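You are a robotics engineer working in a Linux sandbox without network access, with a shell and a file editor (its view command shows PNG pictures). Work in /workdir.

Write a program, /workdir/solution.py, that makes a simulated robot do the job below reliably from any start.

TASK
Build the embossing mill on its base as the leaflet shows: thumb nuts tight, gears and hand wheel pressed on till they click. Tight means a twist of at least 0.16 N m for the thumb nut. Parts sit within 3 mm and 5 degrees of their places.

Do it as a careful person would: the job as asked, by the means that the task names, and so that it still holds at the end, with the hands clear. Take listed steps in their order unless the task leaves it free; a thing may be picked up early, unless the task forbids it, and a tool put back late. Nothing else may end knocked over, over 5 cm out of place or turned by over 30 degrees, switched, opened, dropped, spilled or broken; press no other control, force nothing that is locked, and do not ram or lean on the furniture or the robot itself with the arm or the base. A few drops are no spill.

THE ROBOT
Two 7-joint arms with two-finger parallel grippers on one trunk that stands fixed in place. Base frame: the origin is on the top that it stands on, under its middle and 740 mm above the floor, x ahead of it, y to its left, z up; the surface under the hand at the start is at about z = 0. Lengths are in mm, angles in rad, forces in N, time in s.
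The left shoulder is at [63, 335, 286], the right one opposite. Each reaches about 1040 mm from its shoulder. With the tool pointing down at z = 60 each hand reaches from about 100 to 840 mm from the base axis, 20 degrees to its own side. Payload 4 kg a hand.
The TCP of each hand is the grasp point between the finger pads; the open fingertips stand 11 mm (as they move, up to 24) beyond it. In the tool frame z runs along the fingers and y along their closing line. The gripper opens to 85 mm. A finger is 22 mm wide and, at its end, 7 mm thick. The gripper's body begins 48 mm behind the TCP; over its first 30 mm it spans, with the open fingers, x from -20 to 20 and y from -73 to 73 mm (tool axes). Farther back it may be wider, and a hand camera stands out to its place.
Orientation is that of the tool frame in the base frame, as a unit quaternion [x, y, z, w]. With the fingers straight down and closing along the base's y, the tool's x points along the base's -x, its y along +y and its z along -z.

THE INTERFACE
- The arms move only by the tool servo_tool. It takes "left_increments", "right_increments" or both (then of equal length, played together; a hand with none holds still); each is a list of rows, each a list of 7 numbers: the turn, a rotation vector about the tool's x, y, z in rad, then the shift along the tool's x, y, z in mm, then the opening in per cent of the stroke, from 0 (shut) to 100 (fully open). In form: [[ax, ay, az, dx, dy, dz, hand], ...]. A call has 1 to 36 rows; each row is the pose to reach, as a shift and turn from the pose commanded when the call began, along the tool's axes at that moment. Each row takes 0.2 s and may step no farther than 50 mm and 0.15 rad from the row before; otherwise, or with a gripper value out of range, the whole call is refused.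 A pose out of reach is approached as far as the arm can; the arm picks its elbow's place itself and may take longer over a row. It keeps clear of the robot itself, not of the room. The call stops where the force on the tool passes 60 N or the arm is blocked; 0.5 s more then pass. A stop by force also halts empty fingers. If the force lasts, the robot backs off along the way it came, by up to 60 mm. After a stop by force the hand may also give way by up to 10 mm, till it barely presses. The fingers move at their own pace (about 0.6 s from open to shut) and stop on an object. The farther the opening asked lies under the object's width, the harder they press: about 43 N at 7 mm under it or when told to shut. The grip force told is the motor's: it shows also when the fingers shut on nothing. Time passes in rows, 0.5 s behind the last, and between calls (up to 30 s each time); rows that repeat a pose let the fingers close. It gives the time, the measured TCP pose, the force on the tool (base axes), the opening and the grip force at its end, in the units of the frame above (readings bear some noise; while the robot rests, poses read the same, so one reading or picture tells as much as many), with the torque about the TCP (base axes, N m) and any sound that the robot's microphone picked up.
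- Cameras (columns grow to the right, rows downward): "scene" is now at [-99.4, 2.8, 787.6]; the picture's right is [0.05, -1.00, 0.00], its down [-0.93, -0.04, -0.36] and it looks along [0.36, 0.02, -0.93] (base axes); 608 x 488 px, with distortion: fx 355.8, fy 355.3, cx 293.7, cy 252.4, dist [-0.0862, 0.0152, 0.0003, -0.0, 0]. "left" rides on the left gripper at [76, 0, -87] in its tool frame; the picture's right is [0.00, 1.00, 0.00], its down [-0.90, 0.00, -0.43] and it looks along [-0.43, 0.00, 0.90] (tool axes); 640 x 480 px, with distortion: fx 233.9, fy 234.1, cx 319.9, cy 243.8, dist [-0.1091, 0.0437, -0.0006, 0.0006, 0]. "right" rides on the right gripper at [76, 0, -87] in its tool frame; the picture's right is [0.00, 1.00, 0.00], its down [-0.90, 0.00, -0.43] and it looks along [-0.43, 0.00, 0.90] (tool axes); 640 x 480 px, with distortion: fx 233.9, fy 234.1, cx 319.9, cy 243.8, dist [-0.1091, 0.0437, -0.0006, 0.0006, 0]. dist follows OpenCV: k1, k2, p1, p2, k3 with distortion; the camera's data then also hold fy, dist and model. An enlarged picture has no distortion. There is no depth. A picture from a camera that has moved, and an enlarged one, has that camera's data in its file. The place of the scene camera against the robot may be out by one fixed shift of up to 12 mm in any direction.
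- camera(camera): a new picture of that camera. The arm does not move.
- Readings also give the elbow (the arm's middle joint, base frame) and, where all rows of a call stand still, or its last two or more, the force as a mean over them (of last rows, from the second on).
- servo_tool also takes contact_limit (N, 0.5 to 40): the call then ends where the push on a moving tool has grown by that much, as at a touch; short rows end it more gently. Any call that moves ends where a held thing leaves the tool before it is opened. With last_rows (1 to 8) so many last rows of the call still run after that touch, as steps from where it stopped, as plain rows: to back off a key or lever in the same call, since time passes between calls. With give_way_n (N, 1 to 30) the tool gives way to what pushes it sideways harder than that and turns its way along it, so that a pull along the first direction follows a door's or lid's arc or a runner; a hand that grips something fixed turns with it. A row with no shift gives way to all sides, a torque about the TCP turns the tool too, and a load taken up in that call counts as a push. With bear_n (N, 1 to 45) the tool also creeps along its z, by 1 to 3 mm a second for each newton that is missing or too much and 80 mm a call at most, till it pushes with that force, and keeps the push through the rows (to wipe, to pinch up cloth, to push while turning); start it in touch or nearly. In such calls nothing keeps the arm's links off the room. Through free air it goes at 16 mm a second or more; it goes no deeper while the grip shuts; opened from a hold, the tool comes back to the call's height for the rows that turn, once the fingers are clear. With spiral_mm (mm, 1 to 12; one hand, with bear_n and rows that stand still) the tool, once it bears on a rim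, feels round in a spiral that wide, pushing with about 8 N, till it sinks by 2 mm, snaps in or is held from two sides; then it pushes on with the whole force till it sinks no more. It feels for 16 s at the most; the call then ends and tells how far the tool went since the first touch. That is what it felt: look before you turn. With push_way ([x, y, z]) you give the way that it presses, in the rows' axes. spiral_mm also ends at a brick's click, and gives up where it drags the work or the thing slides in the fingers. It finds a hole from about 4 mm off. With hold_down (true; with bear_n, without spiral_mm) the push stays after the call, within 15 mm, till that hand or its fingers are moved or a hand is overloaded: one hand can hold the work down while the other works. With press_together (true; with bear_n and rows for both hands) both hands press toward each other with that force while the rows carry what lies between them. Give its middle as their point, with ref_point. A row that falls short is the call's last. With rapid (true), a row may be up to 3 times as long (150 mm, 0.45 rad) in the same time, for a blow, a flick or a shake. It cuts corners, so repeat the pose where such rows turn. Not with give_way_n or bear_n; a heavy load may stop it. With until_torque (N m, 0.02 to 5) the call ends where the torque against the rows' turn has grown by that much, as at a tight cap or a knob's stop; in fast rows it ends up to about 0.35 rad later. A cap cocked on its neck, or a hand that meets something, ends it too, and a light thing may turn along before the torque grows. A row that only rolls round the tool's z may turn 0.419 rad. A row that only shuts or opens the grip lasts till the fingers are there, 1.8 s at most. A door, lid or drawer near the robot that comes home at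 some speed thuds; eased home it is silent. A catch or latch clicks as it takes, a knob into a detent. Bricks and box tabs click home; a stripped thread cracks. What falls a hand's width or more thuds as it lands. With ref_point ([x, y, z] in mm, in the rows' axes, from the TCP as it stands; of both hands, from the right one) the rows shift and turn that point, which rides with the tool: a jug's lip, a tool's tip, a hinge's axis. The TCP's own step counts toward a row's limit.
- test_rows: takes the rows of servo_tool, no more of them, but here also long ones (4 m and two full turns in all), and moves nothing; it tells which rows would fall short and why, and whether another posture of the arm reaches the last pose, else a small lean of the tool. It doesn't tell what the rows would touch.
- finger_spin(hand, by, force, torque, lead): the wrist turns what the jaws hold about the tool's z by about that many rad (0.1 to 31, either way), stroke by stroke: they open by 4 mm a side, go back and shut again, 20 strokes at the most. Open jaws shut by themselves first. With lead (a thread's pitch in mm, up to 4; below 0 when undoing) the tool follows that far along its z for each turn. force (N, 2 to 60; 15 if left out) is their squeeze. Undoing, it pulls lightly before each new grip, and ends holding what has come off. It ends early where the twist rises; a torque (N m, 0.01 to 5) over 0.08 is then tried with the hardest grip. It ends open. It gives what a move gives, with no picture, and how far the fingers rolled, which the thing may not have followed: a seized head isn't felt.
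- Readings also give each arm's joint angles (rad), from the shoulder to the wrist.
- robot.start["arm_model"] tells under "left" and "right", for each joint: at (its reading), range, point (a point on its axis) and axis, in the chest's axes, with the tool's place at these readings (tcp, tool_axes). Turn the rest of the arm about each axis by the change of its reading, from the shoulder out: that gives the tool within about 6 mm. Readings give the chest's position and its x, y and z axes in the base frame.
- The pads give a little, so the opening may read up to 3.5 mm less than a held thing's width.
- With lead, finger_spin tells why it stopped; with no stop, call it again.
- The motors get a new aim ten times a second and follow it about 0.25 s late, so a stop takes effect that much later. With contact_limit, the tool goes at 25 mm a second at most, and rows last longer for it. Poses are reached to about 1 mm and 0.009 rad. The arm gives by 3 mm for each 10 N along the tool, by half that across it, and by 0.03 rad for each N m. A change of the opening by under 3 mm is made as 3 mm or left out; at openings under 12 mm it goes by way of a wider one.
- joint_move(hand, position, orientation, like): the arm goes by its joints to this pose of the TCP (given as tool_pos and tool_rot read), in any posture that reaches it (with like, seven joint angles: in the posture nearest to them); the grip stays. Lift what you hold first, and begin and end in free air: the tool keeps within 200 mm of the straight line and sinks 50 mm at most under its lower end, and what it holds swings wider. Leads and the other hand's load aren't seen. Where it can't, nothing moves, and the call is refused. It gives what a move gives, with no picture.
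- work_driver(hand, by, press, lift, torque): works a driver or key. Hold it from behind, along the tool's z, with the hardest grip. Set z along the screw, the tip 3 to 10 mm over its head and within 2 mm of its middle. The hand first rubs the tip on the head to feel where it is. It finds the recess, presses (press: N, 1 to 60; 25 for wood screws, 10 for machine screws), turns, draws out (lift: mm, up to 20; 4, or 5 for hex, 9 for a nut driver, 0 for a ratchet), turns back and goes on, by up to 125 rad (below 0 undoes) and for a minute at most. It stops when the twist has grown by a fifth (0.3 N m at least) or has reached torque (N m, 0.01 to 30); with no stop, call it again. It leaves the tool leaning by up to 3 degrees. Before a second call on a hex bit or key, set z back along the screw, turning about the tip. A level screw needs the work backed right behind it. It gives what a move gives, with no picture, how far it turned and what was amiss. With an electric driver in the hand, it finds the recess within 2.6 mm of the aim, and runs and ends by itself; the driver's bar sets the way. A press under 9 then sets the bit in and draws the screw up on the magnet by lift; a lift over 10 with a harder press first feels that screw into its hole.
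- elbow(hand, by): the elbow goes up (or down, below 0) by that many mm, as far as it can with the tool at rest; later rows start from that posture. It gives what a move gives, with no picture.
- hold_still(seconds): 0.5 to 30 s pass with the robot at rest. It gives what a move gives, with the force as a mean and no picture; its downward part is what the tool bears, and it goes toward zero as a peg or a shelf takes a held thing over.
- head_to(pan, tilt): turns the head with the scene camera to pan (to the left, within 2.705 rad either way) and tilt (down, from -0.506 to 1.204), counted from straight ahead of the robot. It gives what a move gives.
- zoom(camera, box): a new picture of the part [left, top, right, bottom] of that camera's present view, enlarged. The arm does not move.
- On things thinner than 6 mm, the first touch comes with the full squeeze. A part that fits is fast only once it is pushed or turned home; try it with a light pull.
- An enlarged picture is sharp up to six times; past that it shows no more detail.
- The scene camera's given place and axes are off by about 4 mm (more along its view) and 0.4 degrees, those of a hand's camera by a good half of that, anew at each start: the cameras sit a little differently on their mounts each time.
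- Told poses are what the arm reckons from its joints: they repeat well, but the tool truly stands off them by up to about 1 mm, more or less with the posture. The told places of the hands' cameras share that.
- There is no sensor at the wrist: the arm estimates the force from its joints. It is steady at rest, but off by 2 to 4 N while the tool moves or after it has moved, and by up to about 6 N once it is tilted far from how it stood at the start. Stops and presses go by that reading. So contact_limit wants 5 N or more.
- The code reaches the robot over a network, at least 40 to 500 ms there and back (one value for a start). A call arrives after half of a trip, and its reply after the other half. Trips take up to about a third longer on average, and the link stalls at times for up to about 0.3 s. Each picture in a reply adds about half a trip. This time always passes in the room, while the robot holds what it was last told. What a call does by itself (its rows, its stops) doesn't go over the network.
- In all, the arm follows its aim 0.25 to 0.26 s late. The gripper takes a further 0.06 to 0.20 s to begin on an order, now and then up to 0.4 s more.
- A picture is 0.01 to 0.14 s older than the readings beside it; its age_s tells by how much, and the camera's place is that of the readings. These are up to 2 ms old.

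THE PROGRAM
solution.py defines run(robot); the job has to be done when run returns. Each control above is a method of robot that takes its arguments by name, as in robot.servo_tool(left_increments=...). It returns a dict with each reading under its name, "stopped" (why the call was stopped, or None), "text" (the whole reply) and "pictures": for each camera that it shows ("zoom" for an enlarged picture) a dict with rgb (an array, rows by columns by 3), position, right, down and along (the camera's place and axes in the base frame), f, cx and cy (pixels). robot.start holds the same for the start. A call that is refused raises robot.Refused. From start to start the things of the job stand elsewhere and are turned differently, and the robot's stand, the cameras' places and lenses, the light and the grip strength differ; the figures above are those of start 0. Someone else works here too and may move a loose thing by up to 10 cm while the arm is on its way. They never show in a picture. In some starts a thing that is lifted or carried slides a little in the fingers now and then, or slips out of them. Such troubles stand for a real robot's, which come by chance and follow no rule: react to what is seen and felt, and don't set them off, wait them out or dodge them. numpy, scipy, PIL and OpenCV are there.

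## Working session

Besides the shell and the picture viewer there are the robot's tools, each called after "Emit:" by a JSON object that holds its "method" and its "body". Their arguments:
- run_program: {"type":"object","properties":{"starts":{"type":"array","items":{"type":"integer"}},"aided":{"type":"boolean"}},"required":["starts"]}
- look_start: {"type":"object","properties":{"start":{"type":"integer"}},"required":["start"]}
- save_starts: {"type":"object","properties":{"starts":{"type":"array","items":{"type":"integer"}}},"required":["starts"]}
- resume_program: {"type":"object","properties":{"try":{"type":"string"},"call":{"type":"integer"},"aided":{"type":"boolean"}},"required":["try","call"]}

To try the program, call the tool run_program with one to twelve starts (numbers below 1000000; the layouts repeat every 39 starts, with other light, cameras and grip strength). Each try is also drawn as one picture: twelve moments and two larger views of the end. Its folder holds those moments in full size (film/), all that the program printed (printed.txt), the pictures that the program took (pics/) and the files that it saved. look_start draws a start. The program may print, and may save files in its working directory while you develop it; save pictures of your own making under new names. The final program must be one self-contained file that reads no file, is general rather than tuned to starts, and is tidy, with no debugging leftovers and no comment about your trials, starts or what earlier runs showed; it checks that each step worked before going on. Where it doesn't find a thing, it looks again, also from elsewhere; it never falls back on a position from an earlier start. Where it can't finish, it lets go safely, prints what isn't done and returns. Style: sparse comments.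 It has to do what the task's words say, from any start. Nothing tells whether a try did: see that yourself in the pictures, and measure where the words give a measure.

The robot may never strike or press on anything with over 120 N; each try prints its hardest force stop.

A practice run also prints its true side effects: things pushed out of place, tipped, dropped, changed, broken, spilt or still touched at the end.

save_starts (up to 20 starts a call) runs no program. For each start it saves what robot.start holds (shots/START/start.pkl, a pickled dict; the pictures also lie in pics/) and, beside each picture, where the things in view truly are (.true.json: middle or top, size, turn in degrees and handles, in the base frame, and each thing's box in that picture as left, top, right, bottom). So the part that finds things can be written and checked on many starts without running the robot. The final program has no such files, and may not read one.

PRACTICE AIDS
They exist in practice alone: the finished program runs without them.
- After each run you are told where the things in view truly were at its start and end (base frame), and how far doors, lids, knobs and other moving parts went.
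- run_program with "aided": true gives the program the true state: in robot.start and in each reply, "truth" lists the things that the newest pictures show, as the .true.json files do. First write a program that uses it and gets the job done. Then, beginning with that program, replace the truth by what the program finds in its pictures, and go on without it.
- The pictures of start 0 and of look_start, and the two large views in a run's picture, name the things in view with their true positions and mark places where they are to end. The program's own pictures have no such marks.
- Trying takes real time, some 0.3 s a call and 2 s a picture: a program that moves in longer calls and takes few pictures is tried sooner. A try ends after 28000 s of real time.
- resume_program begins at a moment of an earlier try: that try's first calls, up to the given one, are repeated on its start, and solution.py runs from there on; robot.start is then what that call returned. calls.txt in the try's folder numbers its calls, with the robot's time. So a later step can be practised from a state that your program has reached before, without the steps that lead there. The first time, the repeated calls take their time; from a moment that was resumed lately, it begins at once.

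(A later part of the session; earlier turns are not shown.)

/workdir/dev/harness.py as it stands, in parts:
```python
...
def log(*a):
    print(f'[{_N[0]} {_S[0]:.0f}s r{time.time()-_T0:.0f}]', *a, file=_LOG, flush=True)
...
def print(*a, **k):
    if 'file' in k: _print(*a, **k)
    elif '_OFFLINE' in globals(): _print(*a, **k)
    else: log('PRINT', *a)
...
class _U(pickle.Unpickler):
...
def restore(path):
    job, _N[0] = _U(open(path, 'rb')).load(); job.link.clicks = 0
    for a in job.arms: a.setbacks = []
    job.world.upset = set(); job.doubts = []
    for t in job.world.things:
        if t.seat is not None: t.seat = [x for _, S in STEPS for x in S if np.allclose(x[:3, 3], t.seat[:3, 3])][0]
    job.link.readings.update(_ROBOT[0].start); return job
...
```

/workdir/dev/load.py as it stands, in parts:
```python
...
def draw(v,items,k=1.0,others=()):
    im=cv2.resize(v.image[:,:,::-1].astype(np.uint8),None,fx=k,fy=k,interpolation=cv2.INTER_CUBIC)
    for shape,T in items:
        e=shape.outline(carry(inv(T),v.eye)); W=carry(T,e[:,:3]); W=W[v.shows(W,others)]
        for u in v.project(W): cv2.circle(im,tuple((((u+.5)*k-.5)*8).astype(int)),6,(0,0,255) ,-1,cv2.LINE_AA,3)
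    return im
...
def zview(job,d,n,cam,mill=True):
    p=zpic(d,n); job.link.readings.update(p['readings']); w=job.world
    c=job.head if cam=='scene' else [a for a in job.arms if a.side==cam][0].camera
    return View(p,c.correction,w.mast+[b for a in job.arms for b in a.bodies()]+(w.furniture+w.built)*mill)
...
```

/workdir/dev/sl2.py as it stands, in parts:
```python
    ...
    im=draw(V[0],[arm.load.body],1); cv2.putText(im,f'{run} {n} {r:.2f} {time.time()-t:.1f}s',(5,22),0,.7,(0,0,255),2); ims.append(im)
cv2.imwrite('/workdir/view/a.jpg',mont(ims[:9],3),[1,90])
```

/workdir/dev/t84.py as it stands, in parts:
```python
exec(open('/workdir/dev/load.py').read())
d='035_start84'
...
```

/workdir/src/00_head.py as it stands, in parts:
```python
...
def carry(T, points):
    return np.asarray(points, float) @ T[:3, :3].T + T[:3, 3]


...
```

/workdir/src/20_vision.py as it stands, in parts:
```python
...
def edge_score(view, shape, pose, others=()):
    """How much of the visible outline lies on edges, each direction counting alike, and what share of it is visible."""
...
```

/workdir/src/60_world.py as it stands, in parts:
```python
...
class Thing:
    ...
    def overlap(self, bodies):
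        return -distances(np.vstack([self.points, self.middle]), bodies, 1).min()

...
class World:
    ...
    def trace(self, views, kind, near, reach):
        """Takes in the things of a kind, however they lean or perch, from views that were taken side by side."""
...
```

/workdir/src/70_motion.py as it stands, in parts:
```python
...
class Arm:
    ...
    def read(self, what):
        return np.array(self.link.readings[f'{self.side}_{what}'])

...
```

```bash
cd /workdir; cat > dev/t130.py <<'EOF'
exec(open('/workdir/dev/load.py').read())
ims=[]
for d,n,zs in (('037_start130',251,(245,247,249,251)),('037_start143',250,(244,246,248,250))):
    job=restore(f'runs/{d}/p9.ck'); w,kind,nv,a=_U(open(f'runs/{d}/t{n}.ck','rb')).load(); job.world=w
    for x in job.arms: x.world=w
    side=[l for l in open(f'runs/{d}/log.txt') if l.startswith(f'[{zs[0]} ') and 'zoom' in l][0].split('zoom ')[1].split()[0]
    views=[zview(job,'runs/'+d,z,side) for z in zs]
    seen=w.trace(views,kind,*a)
    for t in seen:
        print(d,t.middle,carry(inv(w.mill),t.middle),t.score,'overlap fixed',t.overlap(w.fixed),[np.round(edge_score(v,*t.body),2) for v in views],[np.round(edge_score(v,*t.body,w.built),2) for v in views])
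    for v in views[:2]: ims.append(draw(v,[t.body for t in seen],1.25))
cv2.imwrite('view/a.jpg',np.vstack([np.hstack(ims[:2]),np.hstack(ims[2:])]))
EOF
OMP_NUM_THREADS=1 python3 dev/t130.py; cat src/20_vision.py src/40_detect.py
```

```text
[231 0s r13] trace black bearing 4 [] (13s)
[228 0s r25] trace black bearing 4 [] (12s)


# ---------------------------------------------------------------- pictures

def camera_frame(picture):
    axes = np.array([picture['right'], picture['down'], picture['along']]).T
    return frame(Rotation.from_matrix(axes).as_matrix(), picture['position'])


class View:
    """An enlarged (so undistorted) picture, and the things known to stand in its way."""

    def __init__(self, picture, correction=np.eye(4), blockers=()):
        self.told = camera_frame(picture)
        self.pose = self.told @ correction
        self.f, self.centre = picture['f'], np.array([picture['cx'], picture['cy']])
        self.image = cv2.GaussianBlur(picture['rgb'].astype(np.float32), (0, 0), 0.8)
        self.size = np.array(self.image.shape[1::-1])
        self.blockers = list(blockers)

    @property
    def eye(self):
        return self.pose[:3, 3]

    def project(self, points):
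        c = (points - self.eye) @ self.pose[:3, :3]
        return self.f * c[..., :2] / np.maximum(c[..., 2:], 1.0) + self.centre

    def ground(self, pixels, height):
        rays = ((pixels - self.centre) / self.f) @ self.pose[:3, :2].T + self.pose[:3, 2]
        return self.eye + rays * (height - self.eye[2]) / np.minimum(rays[..., 2:], -0.02)

    def window(self, zoom, corner):
        part = copy.copy(self)
        part.f, part.centre = self.f * zoom, (self.centre + 0.5) * zoom - 0.5 - corner
        return part

    def sample(self, pixels):
        return cv2.remap(self.image, pixels.astype(np.float32), None, cv2.INTER_LINEAR, borderMode=cv2.BORDER_REPLICATE)

    def shows(self, points, others=()):
        pixels = self.project(points)
        seen = ((pixels > 3) & (pixels < self.size - 4)).all(1)
        for shape, pose in [*self.blockers, *others]:
            index = np.flatnonzero(seen)
            if len(index):
                local = inv(pose)
                seen[index] = ~shape.hides(carry(local, points[index]), carry(local, self.eye), 0.5)
        return seen


def find_edges(view, shape, pose, reach, others=()):
    """For each visible edge point: the picture's edge within reach (mm) across it, and how clear that is."""
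    edges = shape.outline(carry(inv(pose), view.eye))
    edges = edges[view.shows(carry(pose, edges[:, :3]), others)]
    scale = view.f / norm(carry(pose, shape.mid) - view.eye)
    pixels = view.project(carry(pose, edges[:, :3]))
    along = view.project(carry(pose, edges[:, :3] + 0.1 * edges[:, 3:])) - pixels
    keep = norm(along, axis=1) > 0.02 * scale
    points, pixels, along = edges[keep, :3], pixels[keep], unit(along[keep])
    normal = along[:, ::-1] * (1, -1)
    if not len(points):
        return points, normal, np.zeros(0), np.zeros(0), np.zeros(0), scale
    n = int(np.clip(np.ceil(reach * scale), 2, 60))
    offsets = np.arange(-n - 2, n + 3)
    across = pixels[:, None] + normal[:, None] * offsets[:, None]
    profile = np.mean([view.sample(across + k * along[:, None]) for k in (-1.5, 0, 1.5)], 0)
    slope = norm(profile[:, 2:] - profile[:, :-2], axis=2) / np.sqrt(profile[:, 1:-1].mean(2) / 128 + 0.1)
    before, here, after = slope[:, :-2], slope[:, 1:-1], slope[:, 2:]
    clear = np.where((here >= before) & (here > after), here ** 2 / (here ** 2 + 12.0 ** 2), 0)
    best = np.argmax(clear * np.exp(-(offsets[2:-2] / n) ** 2), 1)
    before, here, after, clear = (a[np.arange(len(best)), best] for a in (before, here, after, clear))
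    offset = best - n + np.clip(0.5 * (after - before) / np.maximum(2 * here - before - after, 1e-6), -0.5, 0.5)
    return points, normal, (normal * pixels).sum(1) + offset, clear, offset, scale


def align(views, shape, poses_of, sigma, reaches, others=()):
    """The parameters, spread by sigma about zero, for which poses_of lays the shape on the views' edges."""
    sigma = np.asarray(sigma, float)
    x = np.zeros(len(sigma))
    for reach in reaches:
        found = [find_edges(v, shape, T, reach, others) for v, T in zip(views, poses_of(x))]
        weight = np.concatenate([f[3] for f in found])
        if weight.sum() < 5:
            break
        width = np.concatenate([np.full(len(f[3]), max(0.3 * reach, 0.6 / f[5])) for f in found])

        def misses(x):
            return np.concatenate([((v.project(carry(T, f[0])) * f[1]).sum(1) - f[2]) / f[5]
                                   for v, T, f in zip(views, poses_of(x), found)]) / width

        miss = misses(x)
        J = np.stack([(misses(x + step) - miss) * 1e3 for step in np.diag(sigma) * 1e-3], 1)
        u = np.zeros(len(x))
        for _ in range(6):
            w = 0.3 * weight / (1 + (miss + J @ u) ** 2) ** 1.5
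            u = -np.linalg.solve(J.T @ (J * w[:, None]) + np.eye(len(x)), J.T @ (w * miss) + x / sigma)
        x = x + u * sigma
    return x


def fit_pose(views, shape, pose, sigma, reaches, axes=np.eye(4), others=()):
    """The pose moved onto the views' edges; sigma holds for shifts and turns along the given axes."""
    pivot = frame(axes[:3, :3], carry(pose, shape.mid))
    rest = inv(pivot) @ pose
    x = align(views, shape, lambda x: [pivot @ nudge(x) @ rest] * len(views), sigma, reaches, others)
    return pivot @ nudge(x) @ rest


def edge_score(view, shape, pose, others=()):
    """How much of the visible outline lies on edges, each direction counting alike, and what share of it is visible."""
    points, normal, _, clear, offset, scale = find_edges(view, shape, pose, 1.0, others)
    if len(points) < 8:
        return 0.0, 0.0
    on_edge = np.sqrt(clear) * np.exp(-(offset / max(0.6 * scale, 1.3)) ** 2)
    alike = ((normal @ normal.T) ** 8).mean(1)
    return np.average(on_edge, weights=1 / (alike + 0.1)), len(points) / len(shape.outline(carry(inv(pose), view.eye)))


# ---------------------------------------------------------------- finding things

# Ranges of lightness, redness and blueness, as logarithms of the ratio to the bench top's own colour.
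COLOURS = {
    'bench': ((-0.9, 0.3), (-0.05, 0.05), (-0.04, 0.05)),
    'white': ((0.15, 1.2), (0.07, 0.22), (-0.24, -0.09)),
    'grey': ((-0.25, 0.42), (0.09, 0.22), (-0.16, -0.04)),
    'steel': ((-0.35, 1.3), (0.09, 0.24), (-0.2, -0.04)),
    'wood': ((-0.3, 0.5), (0.22, 0.3), (-0.4, -0.28)),
    'black': ((-2.5, -0.2), (0.09, 0.25), (-0.18, -0.02)),
    'green': ((-0.9, 0.5), (-0.55, -0.15), (-0.3, -0.08)),
    'red': ((-1.8, 0.0), (0.75, 1.8), (-0.35, -0.03)),
    'brass': ((-0.9, 0.4), (0.22, 0.5), (-1.3, -0.5)),
    'yellow': ((-0.3, 0.7), (0.2, 0.55), (-1.9, -0.6)),
    'blue': ((-1.2, 0.0), (-0.7, -0.15), (0.22, 0.8)),
    'pink': ((-0.9, 0.3), (0.5, 1.1), (0.03, 0.4)),
}


def shades(rgb):
    log = np.log(rgb + 8)
    return np.stack([log[..., 1], log[..., 0] - log[..., 1], log[..., 2] - log[..., 1]], -1)


def paint(mask, view, corners, value):
    if (carry(inv(view.pose), corners)[:, 2] > 5).any():
        pixels = np.clip(view.project(corners), -2e4, 2e4)
        cv2.fillConvexPoly(mask, cv2.convexHull(np.round(pixels * 4).astype(np.int32)), value, shift=2)


class Colours:
    """Tells for each pixel of a view how well it goes with each colour."""

    def __init__(self, view, over_bench):
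        self.view, self.over_bench, self.masks = view, over_bench, {}
        shade = shades(view.image)
        some = shade[self.free(0) > 0][::7] if self.free(0).sum() > 500 else shade[::5, ::5].reshape(-1, 3)
        blueness = some[:, 2] - some[:, 1]
        shade -= np.median(some[blueness >= min(np.median(blueness), np.percentile(blueness, 85) - 0.05)], 0)
        miss = {}
        for name, ranges in COLOURS.items():
            lo, hi = np.array(ranges, np.float32).T
            off = np.maximum(np.maximum(lo - shade, shade - hi), 0) / np.float32([0.12, 0.035, 0.035])
            miss[name] = norm(off, axis=-1)
        for name in ('white', 'grey', 'steel'):
            # Where the picture is clipped, the pale colours look alike.
            miss[name] *= np.clip((250 - view.image.min(-1)) / 12, 0, 1)
        least = np.min(list(miss.values()), 0)
        self.fits = {name: np.exp(-(m - least) ** 2) for name, m in miss.items()}
        self.fits['plate'], self.fits['white'] = self.fits['white'], self.fits['white'] * self.paler(shade)

    def paler(self, shade):
        """How clearly each pixel is paler than the bench round it, which glare can bleach too."""
        pale = np.clip(128 + 150 * (shade @ np.float32([1, 1, -1])) * self.free(0), 0, 255)
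        zoom = 0.15 * norm(self.view.ground(self.view.size / 2, 0) - self.view.eye) / self.view.f
        small = cv2.resize(np.uint8(pale), tuple(np.clip(self.view.size * zoom, 4, 300).astype(int)), interpolation=cv2.INTER_AREA)
        around = cv2.resize(cv2.medianBlur(small, 15), tuple(self.view.size))
        return np.where(self.free(0) > 0, np.clip((pale - around) / 12, 0, 1), 1)

    def free(self, height):
        """The pixels through which a thing of this height on the bench could be seen."""
        level = int(np.ceil(height / 20)) * 20
        if level not in self.masks:
            pixels = np.stack(np.meshgrid(*[spaced(4, n - 5, 5) for n in self.view.size]), -1)
            points = self.view.ground(pixels.reshape(-1, 2), level)
            seen = self.over_bench(points)
            seen[seen] = self.view.shows(points[seen])
            self.masks[level] = cv2.resize(np.float32(seen.reshape(pixels.shape[:2])), tuple(self.view.size), interpolation=cv2.INTER_NEAREST)
        return self.masks[level]

    def layers(self, kind, free):
        return cv2.merge([self.fits[kind.colour], free, free * (1 - self.fits[kind.trim])])

    def stencil(self, shape, pose, zoom, corner, size):
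        """Weights over the painted faces, the bare ends and the band round the outline, in a window of the shrunken view."""
        window = self.view.window(zoom, corner)
        faces, whole = np.zeros((2, size, size), np.uint8)
        for solid in sorted(shape.solids, key=lambda s: carry(pose, s.mid)[2]):
            corners = carry(pose, solid.corners())
            paint(whole, window, corners, 1)
            paint(faces, window, corners, int(solid.painted))
            if solid.painted:
                on_side = solid.axis is not None and abs(pose[2, solid.axis]) < 0.7
                paint(faces, window, corners[(corners[:, 2] > corners[:, 2].max() - 3) | on_side], 4)
        band = cv2.dilate(whole, np.ones((7, 7), np.uint8)) - whole
        return [np.float32(m / max(m.sum(), 1)) for m in (faces, whole * (faces == 0), band)]

    def matches(self, kind, rest, near, reach):
        """Poses in which the part, lying in this rest, would explain the patches of its colour; the best first."""
        view, shape = self.view, kind.shape
        middle, free = carry(rest, shape.mid), self.free(kind.height(rest))
        span = 2 * pi if kind.rest_of(rest) else kind.span
        zoom = min(1.0, norm(near - view.eye) / view.f / np.clip(shape.radius / 30, 1.0, 2.5))
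        layers = cv2.resize(self.layers(kind, free), None, fx=zoom, fy=zoom, interpolation=cv2.INTER_AREA)
        rows, columns = np.nonzero(cv2.blur(layers[..., 0] * layers[..., 1], (5, 5)) > 0.8)
        spots = view.ground((np.c_[columns, rows] + 0.5) / zoom - 0.5, middle[2])
        spots = spots[norm(spots[:, :2] - near[:2], axis=1) < reach]
        cell, yaws, found = max(50.0, shape.radius), spaced(0, span, max(0.1, 8 / shape.radius)), []
        while len(spots):
            spot = spots[norm(spots - spots[0], axis=1) < cell].mean(0)
            spots = spots[1:][norm(spots[1:] - spot, axis=1) > cell]
            scale = zoom * view.f / ((spot - view.eye) @ view.pose[:3, 2])
            half, play = int(1.3 * shape.radius * scale) + 6, int(cell * scale)
            corner = np.round((view.project(spot) + 0.5) * zoom - 0.5).astype(int) - half
            hit, seen, wrong = cv2.split(cv2.warpAffine(layers, np.c_[np.eye(2), play - corner], (2 * (half + play) + 1,) * 2))
            hit = hit * seen + (0.2 + 0.5 * hit) * (1 - seen)
            scores = []
            for yaw in yaws:
                faces, ends, band = self.stencil(shape, shift(spot * (1, 1, 0)) @ turn(Z * yaw) @ rest, zoom, corner, 2 * half + 1)
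                score = cv2.matchTemplate(hit, faces - band, cv2.TM_CCORR)
                scores.append(score - 0.3 * cv2.matchTemplate(wrong, ends, cv2.TM_CCORR) if ends.any() else score)
            best, which = np.max(scores, 0), np.argmax(scores, 0)
            while best.max() > 0.25:
                row, column = np.unravel_index(best.argmax(), best.shape)
                place = view.ground(view.project(spot) + (np.array([column, row]) - play) / zoom, middle[2])
                found.append((best[row, column], place, yaws[which[row, column]]))
                cv2.circle(best, (int(column), int(row)), int(max(20, 0.6 * shape.radius) * scale), 0, -1)
        distinct = []
        for score, place, yaw in sorted(found, key=lambda f: -f[0]):
            if all(norm(place - other) > max(20, 0.6 * shape.radius) for _, other, _ in distinct):
                distinct.append((score, place, yaw))
        return [(score, shift(place * (1, 1, 0)) @ turn(Z * yaw) @ rest) for score, place, yaw in distinct]

    def score(self, kind, pose):
        """How well the colour fills the outline and stops at it, and the share of the part that is in sight."""
        view, shape = self.view, kind.shape
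        spot, free = carry(pose, shape.mid), self.free(kind.height(pose))
        zoom = min(1.0, norm(spot - view.eye) / view.f / 1.2)
        half = int(1.3 * shape.radius * zoom * view.f / max((spot - view.eye) @ view.pose[:3, 2], 60)) + 6
        corner = np.round((view.project(spot) + 0.5) * zoom - 0.5).astype(int) - half
        faces, ends, band = self.stencil(shape, pose, zoom, corner, 2 * half + 1)
        M = np.c_[zoom * np.eye(2), (zoom - 1) / 2 - corner]
        hit, seen, wrong = cv2.split(cv2.warpAffine(self.layers(kind, free), M, faces.shape))
        share = (seen * faces).sum()
        inside, outside = (hit * seen * faces).sum() / max(share, 0.01), (hit * (0.6 + 0.4 * seen) * band).sum()
        return inside - outside - 0.3 * (wrong * ends).sum(), share
```

View /workdir/view/a.jpg

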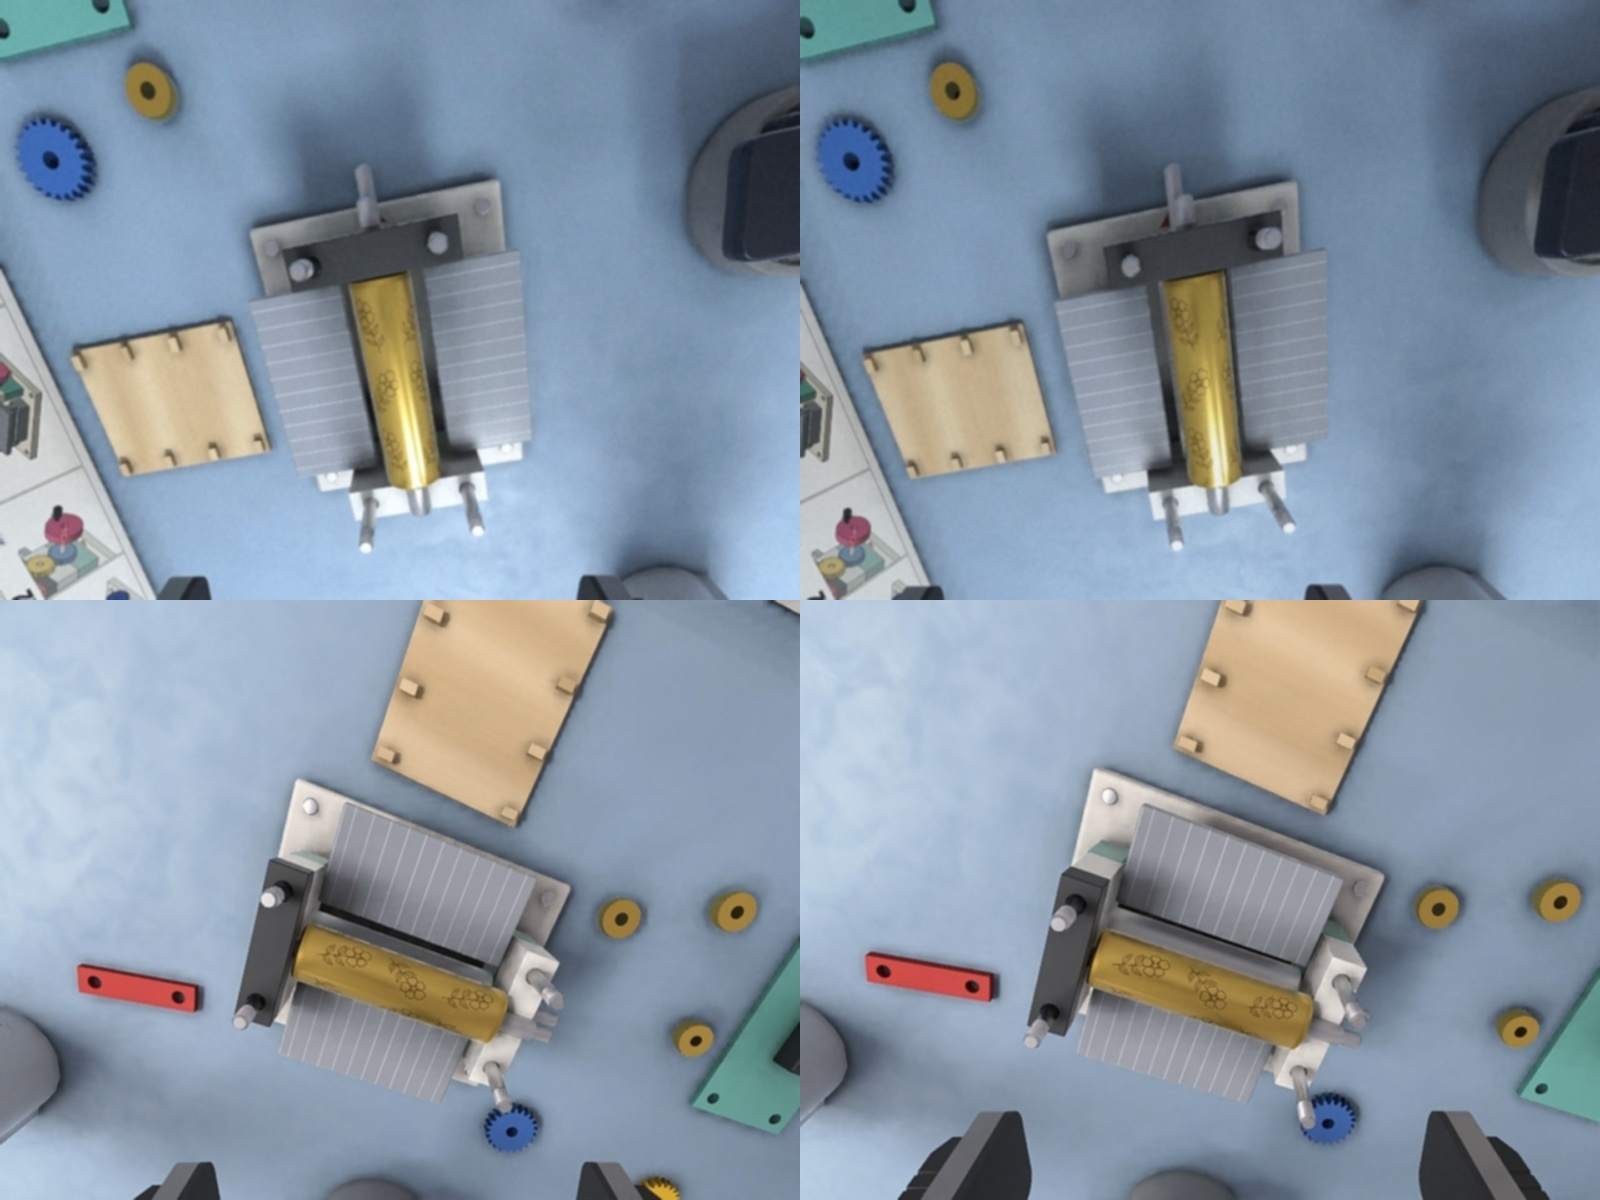

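```bash
cd /workdir; cat src/10_shapes.py; dev/l 037_start137 575 600 260; cat dev/ed.py; cat dev/t84.py
```

```text
# ---------------------------------------------------------------- shapes

class Solid:
    """A box, or a cylinder along one axis, given by its bounds."""

    def __init__(self, x, y, z, axis=None, edged=True, painted=True):
        self.lo, self.hi = np.array([v if np.ndim(v) else (-v, v) for v in (x, y, z)], float).T
        self.mid, self.half = (self.lo + self.hi) / 2, (self.hi - self.lo) / 2
        self.axis, self.edged, self.painted = axis, edged, painted
        if axis is not None:
            self.across = [(axis + 1) % 3, (axis + 2) % 3]
            self.radius = self.half[self.across[0]]

    def distance(self, points):
        d = [np.abs(points[..., i] - self.mid[i]) for i in range(3)]
        if self.axis is None:
            d = [v - h for v, h in zip(d, self.half)]
        else:
            d = [np.sqrt(sum(d[i] ** 2 for i in self.across)) - self.radius, d[self.axis] - self.half[self.axis]]
        return np.sqrt(sum(np.maximum(v, 0) ** 2 for v in d)) + np.minimum(functools.reduce(np.maximum, d), 0)

    def hides(self, points, eye, grow):
        start, way = points - self.mid, eye - points + 1e-9
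        a, b = (-self.half - grow - start) / way, (self.half + grow - start) / way
        enter, leave = np.maximum(np.minimum(a, b).max(1), 0), np.minimum(np.maximum(a, b).min(1), 1)
        if self.axis is not None:
            s, w = start[:, self.across], way[:, self.across]
            t = np.clip(-(s * w).sum(1) / (w * w).sum(1), enter, leave)
            return (enter < leave) & (norm(s + t[:, None] * w, axis=1) < self.radius + grow)
        return enter < leave

    def ring(self, angles):
        u, v = np.eye(3)[self.across]
        return np.outer(np.cos(angles), u) + np.outer(np.sin(angles), v)

    def corners(self):
        if self.axis is None:
            return self.mid + self.half * np.array(list(itertools.product((-1, 1), repeat=3)))
        rim = self.mid + self.radius * self.ring(spaced(0, 2 * pi, 0.3))
        along = np.eye(3)[self.axis] * self.half
        return np.vstack([rim - along, rim + along])

    def edges(self, step):
        if self.axis is None:
            pairs = itertools.combinations(self.corners(), 2)
            return np.vstack([segment(a, b, step, 1.5) for a, b in pairs if np.count_nonzero(np.abs(a - b) > 1e-6) == 1])
        angles = spaced(0, 2 * pi, min(step / self.radius, 0.26))
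        along = np.eye(3)[self.axis] * self.half
        return np.vstack([np.c_[self.mid + s * along + self.radius * self.ring(angles), self.ring(angles + pi / 2)] for s in (-1, 1)])

    def flanks(self, eye, step):
        d = (eye - self.mid)[self.across]
        if norm(d) < 1.05 * self.radius:
            return np.zeros((0, 6))
        angles = np.arctan2(d[1], d[0]) + np.array([-1, 1]) * np.arccos(self.radius / norm(d))
        along = np.eye(3)[self.axis] * self.half
        return np.vstack([segment(p - along, p + along, step, 0.7) for p in self.mid + self.radius * self.ring(angles)])

    def skin(self, step):
        grid = [np.linspace(a, b, int(np.ceil((b - a) / step)) + 1) for a, b in zip(self.lo, self.hi)]
        points = np.stack(np.meshgrid(*grid), -1).reshape(-1, 3)
        points = points[np.abs(self.distance(points)) < 1e-6]
        if self.axis is None:
            return points
        rim = self.radius * self.ring(spaced(0, 2 * pi, min(step / self.radius, 0.8)))
        axis = self.mid + np.outer(grid[self.axis] - self.mid[self.axis], np.eye(3)[self.axis])
        return np.vstack([points, (axis[:, None] + rim).reshape(-1, 3)])


def rod(radius, z, x=0.0, y=0.0, **more):
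    return Solid((x - radius, x + radius), (y - radius, y + radius), z, axis=2, **more)


def axle(radius, y, z=0.0, **more):
    return Solid(radius, y, (z - radius, z + radius), axis=1, **more)


def segment(a, b, step, trim=0.0):
    a, b = np.array(a, float), np.array(b, float)
    length = norm(b - a)
    trim = min(trim, length / 3)
    points = a + np.outer(spaced(trim, length - trim, step), (b - a) / length)
    return np.c_[points, np.tile((b - a) / length, (len(points), 1))]


def polygon(corners, step, trim=0.0):
    return np.vstack([segment(a, b, step, trim) for a, b in zip(corners, np.roll(corners, 1, 0))])


class Shape:
    """Solids less cuts, with the edges that a picture shows of them (rows of point and direction)."""

    def __init__(self, solids, cuts=(), lines=(), step=2.0):
        self.solids, self.cuts, self.step = solids, cuts, step
        edges = np.vstack([np.zeros((0, 6))] + [s.edges(step) for s in [*solids, *cuts] if s.edged])
        keep = np.abs(self.distance(edges[:, :3])) < 0.05
        for cut in cuts:
            keep &= cut.distance(edges[:, :3]) > -0.05
            if cut.axis == 1:
                keep &= norm((edges[:, :3] - cut.mid)[:, cut.across], axis=1) > cut.radius - 0.05
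        self.edges = np.vstack([edges[keep], *lines])
        self.corners = np.vstack([s.corners() for s in solids])
        self.box = Solid(*zip(self.corners.min(0), self.corners.max(0)))
        self.mid, self.radius = self.box.mid, norm(self.corners - self.box.mid, axis=1).max()

    def skin(self):
        return np.vstack([s.skin(np.clip(s.half.min() / 3, 4, 8)) for s in self.solids])

    def distance(self, points):
        return functools.reduce(np.minimum, (s.distance(points) for s in self.solids))

    def hides(self, points, eye, grow):
        hidden = self.box.hides(points, eye, grow + 0.2)
        if hidden.any():
            hidden[hidden] = np.any([s.hides(points[hidden], eye, grow) & (s.distance(eye) > 8) for s in self.solids], 0)
        return hidden

    def outline(self, eye):
        round_ones = [s.flanks(eye, self.step) for s in self.solids if s.edged and s.axis is not None]
        edges = np.vstack([self.edges, *round_ones])
        return edges[~self.hides(edges[:, :3], eye, -0.15)]


def distances(points, obstacles, limit):
    """From each point to the nearest of the (shape, pose) obstacles, told up to the limit."""
    flat = np.ascontiguousarray(points.reshape(-1, 3).T)
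    least, lo, hi = np.full(flat.shape[1], float(limit)), flat.min(1, initial=np.inf), flat.max(1, initial=-np.inf)
    poses = np.array([pose for _, pose in obstacles]).reshape(-1, 4, 4)
    mids, halves = (np.array([getattr(shape.box, a) for shape, _ in obstacles]).reshape(-1, 3, 1) for a in ('mid', 'half'))
    centres, extents = poses[:, :3, 3] + (poses[:, :3, :3] @ mids)[..., 0], (np.abs(poses[:, :3, :3]) @ halves)[..., 0] + limit
    for i in np.flatnonzero(((centres + extents > lo) & (centres - extents < hi)).all(1)):
        local = poses[i, :3, :3].T @ (flat - poses[i, :3, 3:])
        x, y, z = np.abs(local - mids[i]) < halves[i] + limit
        near = np.flatnonzero(x & y & z)
        if len(near):
            least[near] = np.minimum(least[near], obstacles[i][0].distance(local[:, near].T))
    return least.reshape(points.shape[:-1])


def block(x, y, z, axis=None):
    return Shape([Solid(x, y, z, axis, edged=False)])


def strut(a, b, radius):
    z = unit(np.subtract(b, a))
    x = unit(np.cross(np.eye(3)[np.argmin(np.abs(z))], z))
    return block(radius, radius, (0, norm(np.subtract(b, a))), 2), frame(np.c_[x, np.cross(z, x), z], a)
575 trace hand wheel 4 [(289.1, -15.7, 29.6, 'r1t90', 1.44)] (6s)
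575 choose ('hand wheel', 'right', 3.44, 'grasp', ([ 6.74, 6.74, 14.38, 42.69, -103.06, 30.17]), 'tilt', 21, 'open', 72, 'rel', 0.0, ([ 0., -95., 54.])) (2.2s)
576 sv right 1 {'cl': 40} [273.8, -54.9, 237.3] gap 72.0 F [1.5, 2.1, 0.5]  
577 sv right 6 {} [261.5, -18.3, 184.5] gap 72.0 F [-1.3, 0.6, 2.6]  
578 sv right 8 {} [290.6, -10.9, 124.8] gap 72.0 F [1.4, 1.4, 3.4]  
579 update 1 [('hand wheel', 288.5, -16.6, 29.0, -5, 'r1t91', 1.5)]
579 choose ('hand wheel', 'right', 2.12, 'grasp', ([ 6.73, 6.73, 14.24, 42.43, -102.42, 30.36]), 'tilt', 21, 'open', 72, 'rel', 0.0, ([ 0., -95., 54.])) (1.6s)
580 sv right 1 {} [289.9, -10.9, 88.8] gap 72.0 F [1.9, 0.5, 3.5]  
581 sv right 2 {'cl': 9} [290.8, -11.2, 39.6] gap 72.0 F [1.1, 2.4, 3.1]  
582 sv right 1 {'cl': 40} [290.8, -11.2, 39.8] gap 55.7 F [1.2, 2.3, 3.7]  
583 sight_load 0.82 moved [0.54 1.22 1.86] [-0.14 -0.06 0.12] at [9.1 1.33 9.11]
584 sv right 7 {} [299.3, -35.9, 92.5] gap 53.3 F [0.9, 2.0, 1.1]  
585 sv right 3 {} [298.7, -35.2, 65.3] gap 53.3 F [0.6, 2.0, 0.6]  
586 sight_load 0.79 moved [ 0.95 -0.19 -0.71] [-6.53 29.24 4.25] at [10.05 1.14 8.4 ]
587 sight_seat (([-0.21, 0.68, -1.21, -0.01, 0.06, 0.02]), 'part', ([ -0.11, -10.4 , 40.37, -29.36, 1.8 , 7.09])) (3.1s)
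588 PRINT LEAN ar: 44 N
588 sv right 6 {} [299.4, -25.8, 66.7] gap 53.3 F [1.2, 0.6, 1.9]  STOP stopped in row 5 (right hand): the arm was blocked (upper arm on something outside) 
588 PRINT the right arm fell short: stopped in row 5 (right hand): the arm was blocked (upper arm on something outside); trying again
589 sight_load 0.91 moved [0.34 0.34 0.48] [-0.41 0.49 0.67] at [10.39 1.48 8.87]
590 elbow right 0 {'by': 80} [299.3, -26.1, 66.7] gap 53.3 F [1.6, 3.0, 0.6]  
590 PRINT the right arm has no free way; trying again
591 sight_load 0.92 moved [-0.02 -0.11 0.13] [-0. 0.05 0.14] at [10.37 1.37 9. ]
591 PRINT the right arm has no free way; trying again
592 sight_load 0.92 moved [-0. 0. -0.] [-0.03 0.07 0.14] at [10.36 1.37 9. ]
592 PRINT the right arm has no free way; trying again
593 sight_load 0.92 moved [-0.01 0.02 -0.01] [-0.05 0.08 0.13] at [10.35 1.39 8.99]
593 PRINT the right arm has no free way; trying again
594 sight_load 0.92 moved [-0.01 -0.01 -0. ] [-0.03 0.05 0.1 ] at [10.34 1.38 8.99]
594 PRINT the right arm has no free way; trying again
595 sight_load 0.93 moved [-0.01 0. 0. ] [-0.03 0.05 0.09] at [10.33 1.39 8.99]
595 PRINT the right arm has no free way; trying again
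596 sight_load 0.93 moved [-0.01 0.01 -0. ] [-0.04 0.05 0.09] at [10.33 1.4 8.99]
596 PRINT the right arm has no free way; trying again
597 sight_load 0.93 moved [-0. -0.01 -0. ] [-0.02 0.03 0.07] at [10.32 1.39 8.99]
597 PRINT the right arm has no free way; trying again
598 sight_load 0.93 moved [-0. 0.01 0. ] [-0.02 0.03 0.06] at [10.32 1.4 8.99]
598 PRINT the right arm has no free way; trying again
599 sight_load 0.93 moved [-0. 0.01 -0.01] [-0.03 0.04 0.07] at [10.32 1.41 8.98]
599 PRINT the right arm has no free way; trying again
600 sight_load 0.93 moved [-0.01 -0.01 0.01] [-0.02 0.04 0.05] at [10.31 1.4 8.99]
600 PRINT the right arm has no free way; trying again
def sub(f,a,b,n=1):
    f='/workdir/src/'+f if '/' not in f else f
    s=open(f).read(); assert s.count(a)>=1,(f,a); assert n==0 or s.count(a)==1,('many',f,a); open(f,'w').write(s.replace(a,b))
def between(f,a,b,new):
    f='/workdir/src/'+f if '/' not in f else f
    s=open(f).read(); i=s.index(a); j=s.index(b,i+1) if b else len(s); open(f,'w').write(s[:i]+new+s[j:])
exec(open('/workdir/dev/load.py').read())
d='035_start84'
_z=zpic
def zpic(dd,n):
    p=_z(dd,n); im=cv2.imread(f'/workdir/runs/{d}/pics/{n+48}_zoom.png')[:,:,::-1]; print('diff',np.abs(im.astype(int)-p['rgb']).mean()); p['rgb']=np.ascontiguousarray(im); return p
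job,v,near,reach=wview(d,361,'right','p17')
w=job.world; arm=job.arms[1]; job.arms[0].parked=True; arm.parked=False
job.fresh=w.update([v],near,reach)
kind,seats=[s for s in STEPS if s[0].name=='yellow gear'][0]
plan,seat=job.choose(kind,seats)
p=zpic('runs/'+d,365)
job.link.readings.update(p['readings'])
arm.load,arm.held,arm.opening=plan.thing,inv(plan.grasp.pose),29
arm.camera.view=lambda pts,bl,c: View(p,arm.camera.correction,bl)
arm.sight_load()
f=Clicking(plan,seat)
f.adapt()
goal,then=f.tool_at(kind.entry+HOVER),[f.tool_at(f.plan.release)]
R=arm.router(); rows=R.rows(goal,then)
tr=arm.chain.follow(arm.q,rows)[0,1:]
cl=arm.chain.clearance(tr,R.obstacles); st=np.cumsum(arm.chain.wander(tr)); cs=arm.chain.clearance(tr,R.obstacles,st)
P=arm.chain.fk(tr)[1]
print(len(rows))
for i,T in enumerate(rows): print(i+1,T[:3,3].round(),tr[i],P[i,3].round(),cl[i].round(),st[i].round(),cs[i].round(),arm.chain.swing(tr[i:i+1]))
pickle.dump((arm.q,rows,arm.chain.at),open('/workdir/dev/r84.pkl','wb'))
```

```bash
cd /workdir; grep -h 'PRINT' runs/037_*/log.txt | sed 's/^\[[^]]*\] PRINT //' | sed -E 's/[-0-9.]+/N/g; s/\[.*//' | sort | uniq -c | sort -rn; grep 'PRINT ELBOW' runs/037_*/log.txt | cut -c1-150; for s in 120 125 129 130 132 133 135 137 143 146 147 150; do echo $s $(grep -c 'left the fingers' runs/037_start$s/log.txt); done | tr '\n' ';'
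```

```text
     21 SHOVE 
     18 no hand can take the black bearing; trying again
     17 the right arm has no free way; trying again
     16 SEARCH
     13 SQUARE 
      6 REPLAN N
      4 the side cheek left the fingers; trying again
      4 the black bearing left the fingers; trying again
      2 the pressure pad left the fingers; trying again
      1 the yellow gear left the fingers; trying again
      1 the side cheek has slid too far in the fingers; trying again
      1 the right arm fell short: stopped in row N (right hand): the arm was blocked (upper arm on something outside); the commanded pose is now the measured one; trying again
      1 the right arm fell short: None; trying again
      1 the plain roller left the fingers; trying again
      1 the hand wheel left the fingers; trying again
      1 the fingers did not close on the white bearing; trying again
      1 the fingers did not close on the pressure pad; trying again
      1 the feed table left the fingers; trying again
      1 something is in the way of the fingers at the white bearing; trying again
      1 LEAN ar: N N
120 1;125 3;129 0;130 1;132 0;133 2;135 0;137 2;143 0;146 2;147 1;150 2;
```

```bash
cd /workdir; grep -n 'no free way' runs/037_start150/log.txt | head; dev/l 037_start150 225 275 240 | head -70
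```

```text
617:[430 882s r1520] PRINT the right arm has no free way; trying again
655:[459 948s r1619] PRINT the right arm has no free way; trying again
683:[480 996s r1691] PRINT the right arm has no free way; trying again
225 sv right 2 {'cl': 20} [247.7, 310.5, 115.7] gap 36.4 F [0.7, 0.2, -2.2]  
226 sv right 1 {'cl': 40} [247.4, 310.4, 114.9] gap 85.2 F [0.8, 0.5, -2.2]  
227 sv right 5 {} [249.4, 310.3, 240.0] gap 85.2 F [0.3, 1.4, -0.6]  
228 update 15 [('white bearing', 324.8, 338.9, 20.4, 69, 'r0t1', 1.68), ('white bearing', 275.4, 478.5, 19.6, 161, 'r0t0', 1.66), ('black bearing', 261.7, 399.4, 9.0, 172, 'r0t0', 1.55)]
230 sv right 3 {} [226.7, 271.8, 239.9] gap 85.2 F [1.2, 2.0, 0.2]  
232 sv right 3 {} [272.4, 271.0, 239.6] gap 85.2 F [1.0, 0.9, -0.3]  
233 trace white bearing 3 [(324.8, 338.7, 20.0, 'r0t0', 1.67), (275.6, 478.5, 20.1, 'r0t0', 1.17)] (8s)
233 choose ('white bearing', 'right', 3.39, 'grasp', ([ -2.43, 0. , 51.03, 179.31, -0. , 15.71]), 'tilt', 10, 'open', (36.0), 'rel', 0.0, ([ 0., 70., 54.])) (0.2s)
234 sv right 1 {'cl': 40} [272.2, 271.1, 239.7] gap 35.5 F [0.9, 0.7, -0.3]  
235 sv right 6 {} [323.8, 336.6, 136.4] gap 35.5 F [0.7, -0.1, 0.9]  
236 update 15 [('white bearing', 324.7, 338.5, 20.5, 69, 'r0t0', 1.72), ('black bearing', 260.9, 399.5, 8.6, 173, 'r0t0', 1.63)]
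236 choose ('white bearing', 'right', 2.16, 'grasp', ([ -2.46, -0. , 51.04, -179.31, -0. , -15.78]), 'tilt', 10, 'open', (36.0), 'rel', 0.0, ([ 0., 70., 54.])) (0.3s)
237 sv right 2 {} [323.7, 336.9, 73.5] gap 35.5 F [0.4, -1.1, 0.5]  
238 sv right 1 {'cl': 9} [323.5, 336.2, 51.3] gap 35.5 F [1.0, -1.1, 1.4]  
239 sv right 1 {'cl': 40} [323.4, 336.0, 50.9] gap 20.1 F [0.6, -0.7, 1.4]  
240 sight_load 0.87 moved [ 0.52 -0.82 -0.7 ] [-0.01 0.1 0.03] at [-2.48 -0.82 30.29]
241 sv right 6 {} [289.2, 297.3, 175.2] gap 20.1 F [0.8, -0.4, -0.4]  
242 sv right 3 {} [266.5, 265.2, 214.1] gap 20.1 F [0.7, 1.2, 0.0]  
243 sv right 2 {} [252.2, 240.4, 238.0] gap 20.1 F [0.6, 1.6, -0.9]  
244 sv right 4 {} [246.4, 228.1, 212.4] gap 20.1 F [1.3, 0.3, -1.2]  
245 sight_load 0.87 moved [-0.25 1.5 -0.3 ] [ 0.05 -0.01 0.1 ] at [-2.73 0.68 29.99]
246 sight_seat (([-2.11, 0.52, 0.53, 0.05, 0.04, 0.26]), 'part', ([ 1.86, -2.29, 107.84, -0.31, 0.04, -0.47])) (1.8s)
247 sv right 3 {} [244.3, 230.1, 200.0] gap 20.1 F [1.9, 1.0, -0.8]  
248 sv right 8 {'cl': 8} [244.9, 230.3, 179.1] gap 20.1 F [0.9, 0.9, 0.8]  STOP stopped in row 8 (right hand): CONTACT
249 sv right 3 {'bear_n': 9, 'push_way': ([-0.18, -0.01, 0.98]), 'spiral_mm': 3} [245.1, 230.6, 105.0] gap 20.1 F [-0.7, 0.7, 1.1]  STOP stopped in row 3 (right hand): it sank and bears again, or is held from two sides 
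249 pressed 74.1 moment [-0.1 0.07 -0.1 ]
249 advance (True, (70.0, 72.5, 4, 8), 'part', ([ 0.49, 0.12, 0.43, -0.34, 0.27, -0.13])) (27.9s)
249 advance (True, (0.4, 6.5, 45, 15), 'part', ([ 0.49, 0.12, 0.43, -0.34, 0.27, -0.13])) (0.0s)
250 sv right 1 {'cl': 40} [245.2, 230.7, 105.0] gap 27.5 F [0.3, 1.4, 0.9]  
251 sv right 4 {} [245.4, 230.3, 212.4] gap 27.5 F [-0.1, 0.7, 0.6]  
252 offset ('white bearing', 0.89, ([ 0.22, 0.32, -0.69, -0.02, -0.2 , -0.04])) (1.0s)
252 RESULT True
252 CKPT p6 call 252
252 ===== 7 white bearing
252 choose ('white bearing', 'left', 4.28, 'grasp', ([ -0.03, 0. , 44.6 , -180. , 0. , -0.11]), 'tilt', 0, 'open', (36.0), 'rel', 0.0, ([ 0., -70., 54.])) (0.1s)
253 sv right 6 {} [421.9, 163.2, 388.7] gap 27.5 F [1.6, -0.5, 0.6]  
254 sv right 4 {} [494.5, 72.0, 520.4] gap 27.5 F [1.5, -0.6, 1.0]  
255 sv right 3 {} [515.4, -7.4, 620.9] gap 27.5 F [1.1, -1.1, 0.4]  
256 sv right 2 {} [509.9, -58.4, 691.6] gap 27.5 F [1.5, -0.9, -0.3]  
257 sv right 2 {} [483.9, -99.7, 764.2] gap 27.5 F [2.5, -1.7, -0.6]  
258 sv right 3 {} [467.4, -105.3, 793.4] gap 27.5 F [1.3, -1.0, -0.1]  
259 sv left 9 {} [573.1, 410.4, 551.8] gap 38.8 F [0.1, -6.0, 0.8]  
260 sv left 10 {} [478.8, 494.3, 307.5] gap 38.8 F [-0.8, -3.4, 0.4]  
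261 sv left 13 {} [276.0, 479.4, 129.4] gap 38.8 F [1.0, -0.9, 0.3]  
262 update 14 [('white bearing', 277.3, 478.3, 20.2, 161, 'r0t0', 1.69), ('pressure pad', 268.9, 547.2, 3.5, 2, 'r0t0', 1.64), ('black bearing', 263.1, 398.9, 8.3, 172, 'r0t0', 1.62)]
262 choose ('white bearing', 'left', 2.23, 'grasp', ([ -0.05, -0. , 44.6 , -180. , 0. , -0.19]), 'tilt', 0, 'open', (36.0), 'rel', 0.0, ([ 0., -70., 54.])) (0.7s)
263 sv left 2 {} [277.1, 478.0, 71.8] gap 36.0 F [0.0, -1.4, 0.1]  
264 sv left 1 {'cl': 9} [277.3, 478.0, 43.8] gap 36.0 F [1.0, -2.2, 0.4]  
265 sv left 1 {'cl': 40} [277.4, 478.0, 44.2] gap 20.1 F [0.8, -2.0, 0.6]  
266 sight_load 0.91 moved [-0.4 -0.86 -0.56] [ 0.15 -0.46 0.2 ] at [-0.4 -0.86 24.04]
267 sv left 10 {} [310.0, 425.7, 155.5] gap 20.1 F [-0.7, -0.5, -0.5]  
268 sv left 10 {} [337.2, 339.2, 164.2] gap 20.1 F [-0.7, -0.7, -1.7]  
269 sv left 10 {} [334.1, 247.4, 175.5] gap 20.1 F [0.7, 0.8, -0.1]  
270 sv left 10 {} [301.9, 158.8, 191.3] gap 20.1 F [0.9, 0.5, -1.1]  
271 sv left 11 {} [249.2, 89.9, 205.8] gap 20.1 F [0.3, -1.3, -0.5]  
272 sight_load 0.91 moved [ 0.32 -0.23 -0.18] [ 0.16 0.27 -0.07] at [-0.08 -1.08 23.86]
273 sight_seat (([-0.15, -0.34, 0.8 , 0. , 0.12, -0.05]), 'part', ([ 0.27, 0.22, 107.1 , -0.08, 0.11, 0.09])) (1.7s)
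274 sv left 3 {} [248.5, 89.6, 194.2] gap 20.1 F [-0.8, -0.7, 0.1]  
275 sv left 8 {'cl': 8} [248.2, 89.9, 172.4] gap 20.1 F [0.5, -1.2, 1.9]  STOP stopped in row 8 (left hand): CONTACT
```

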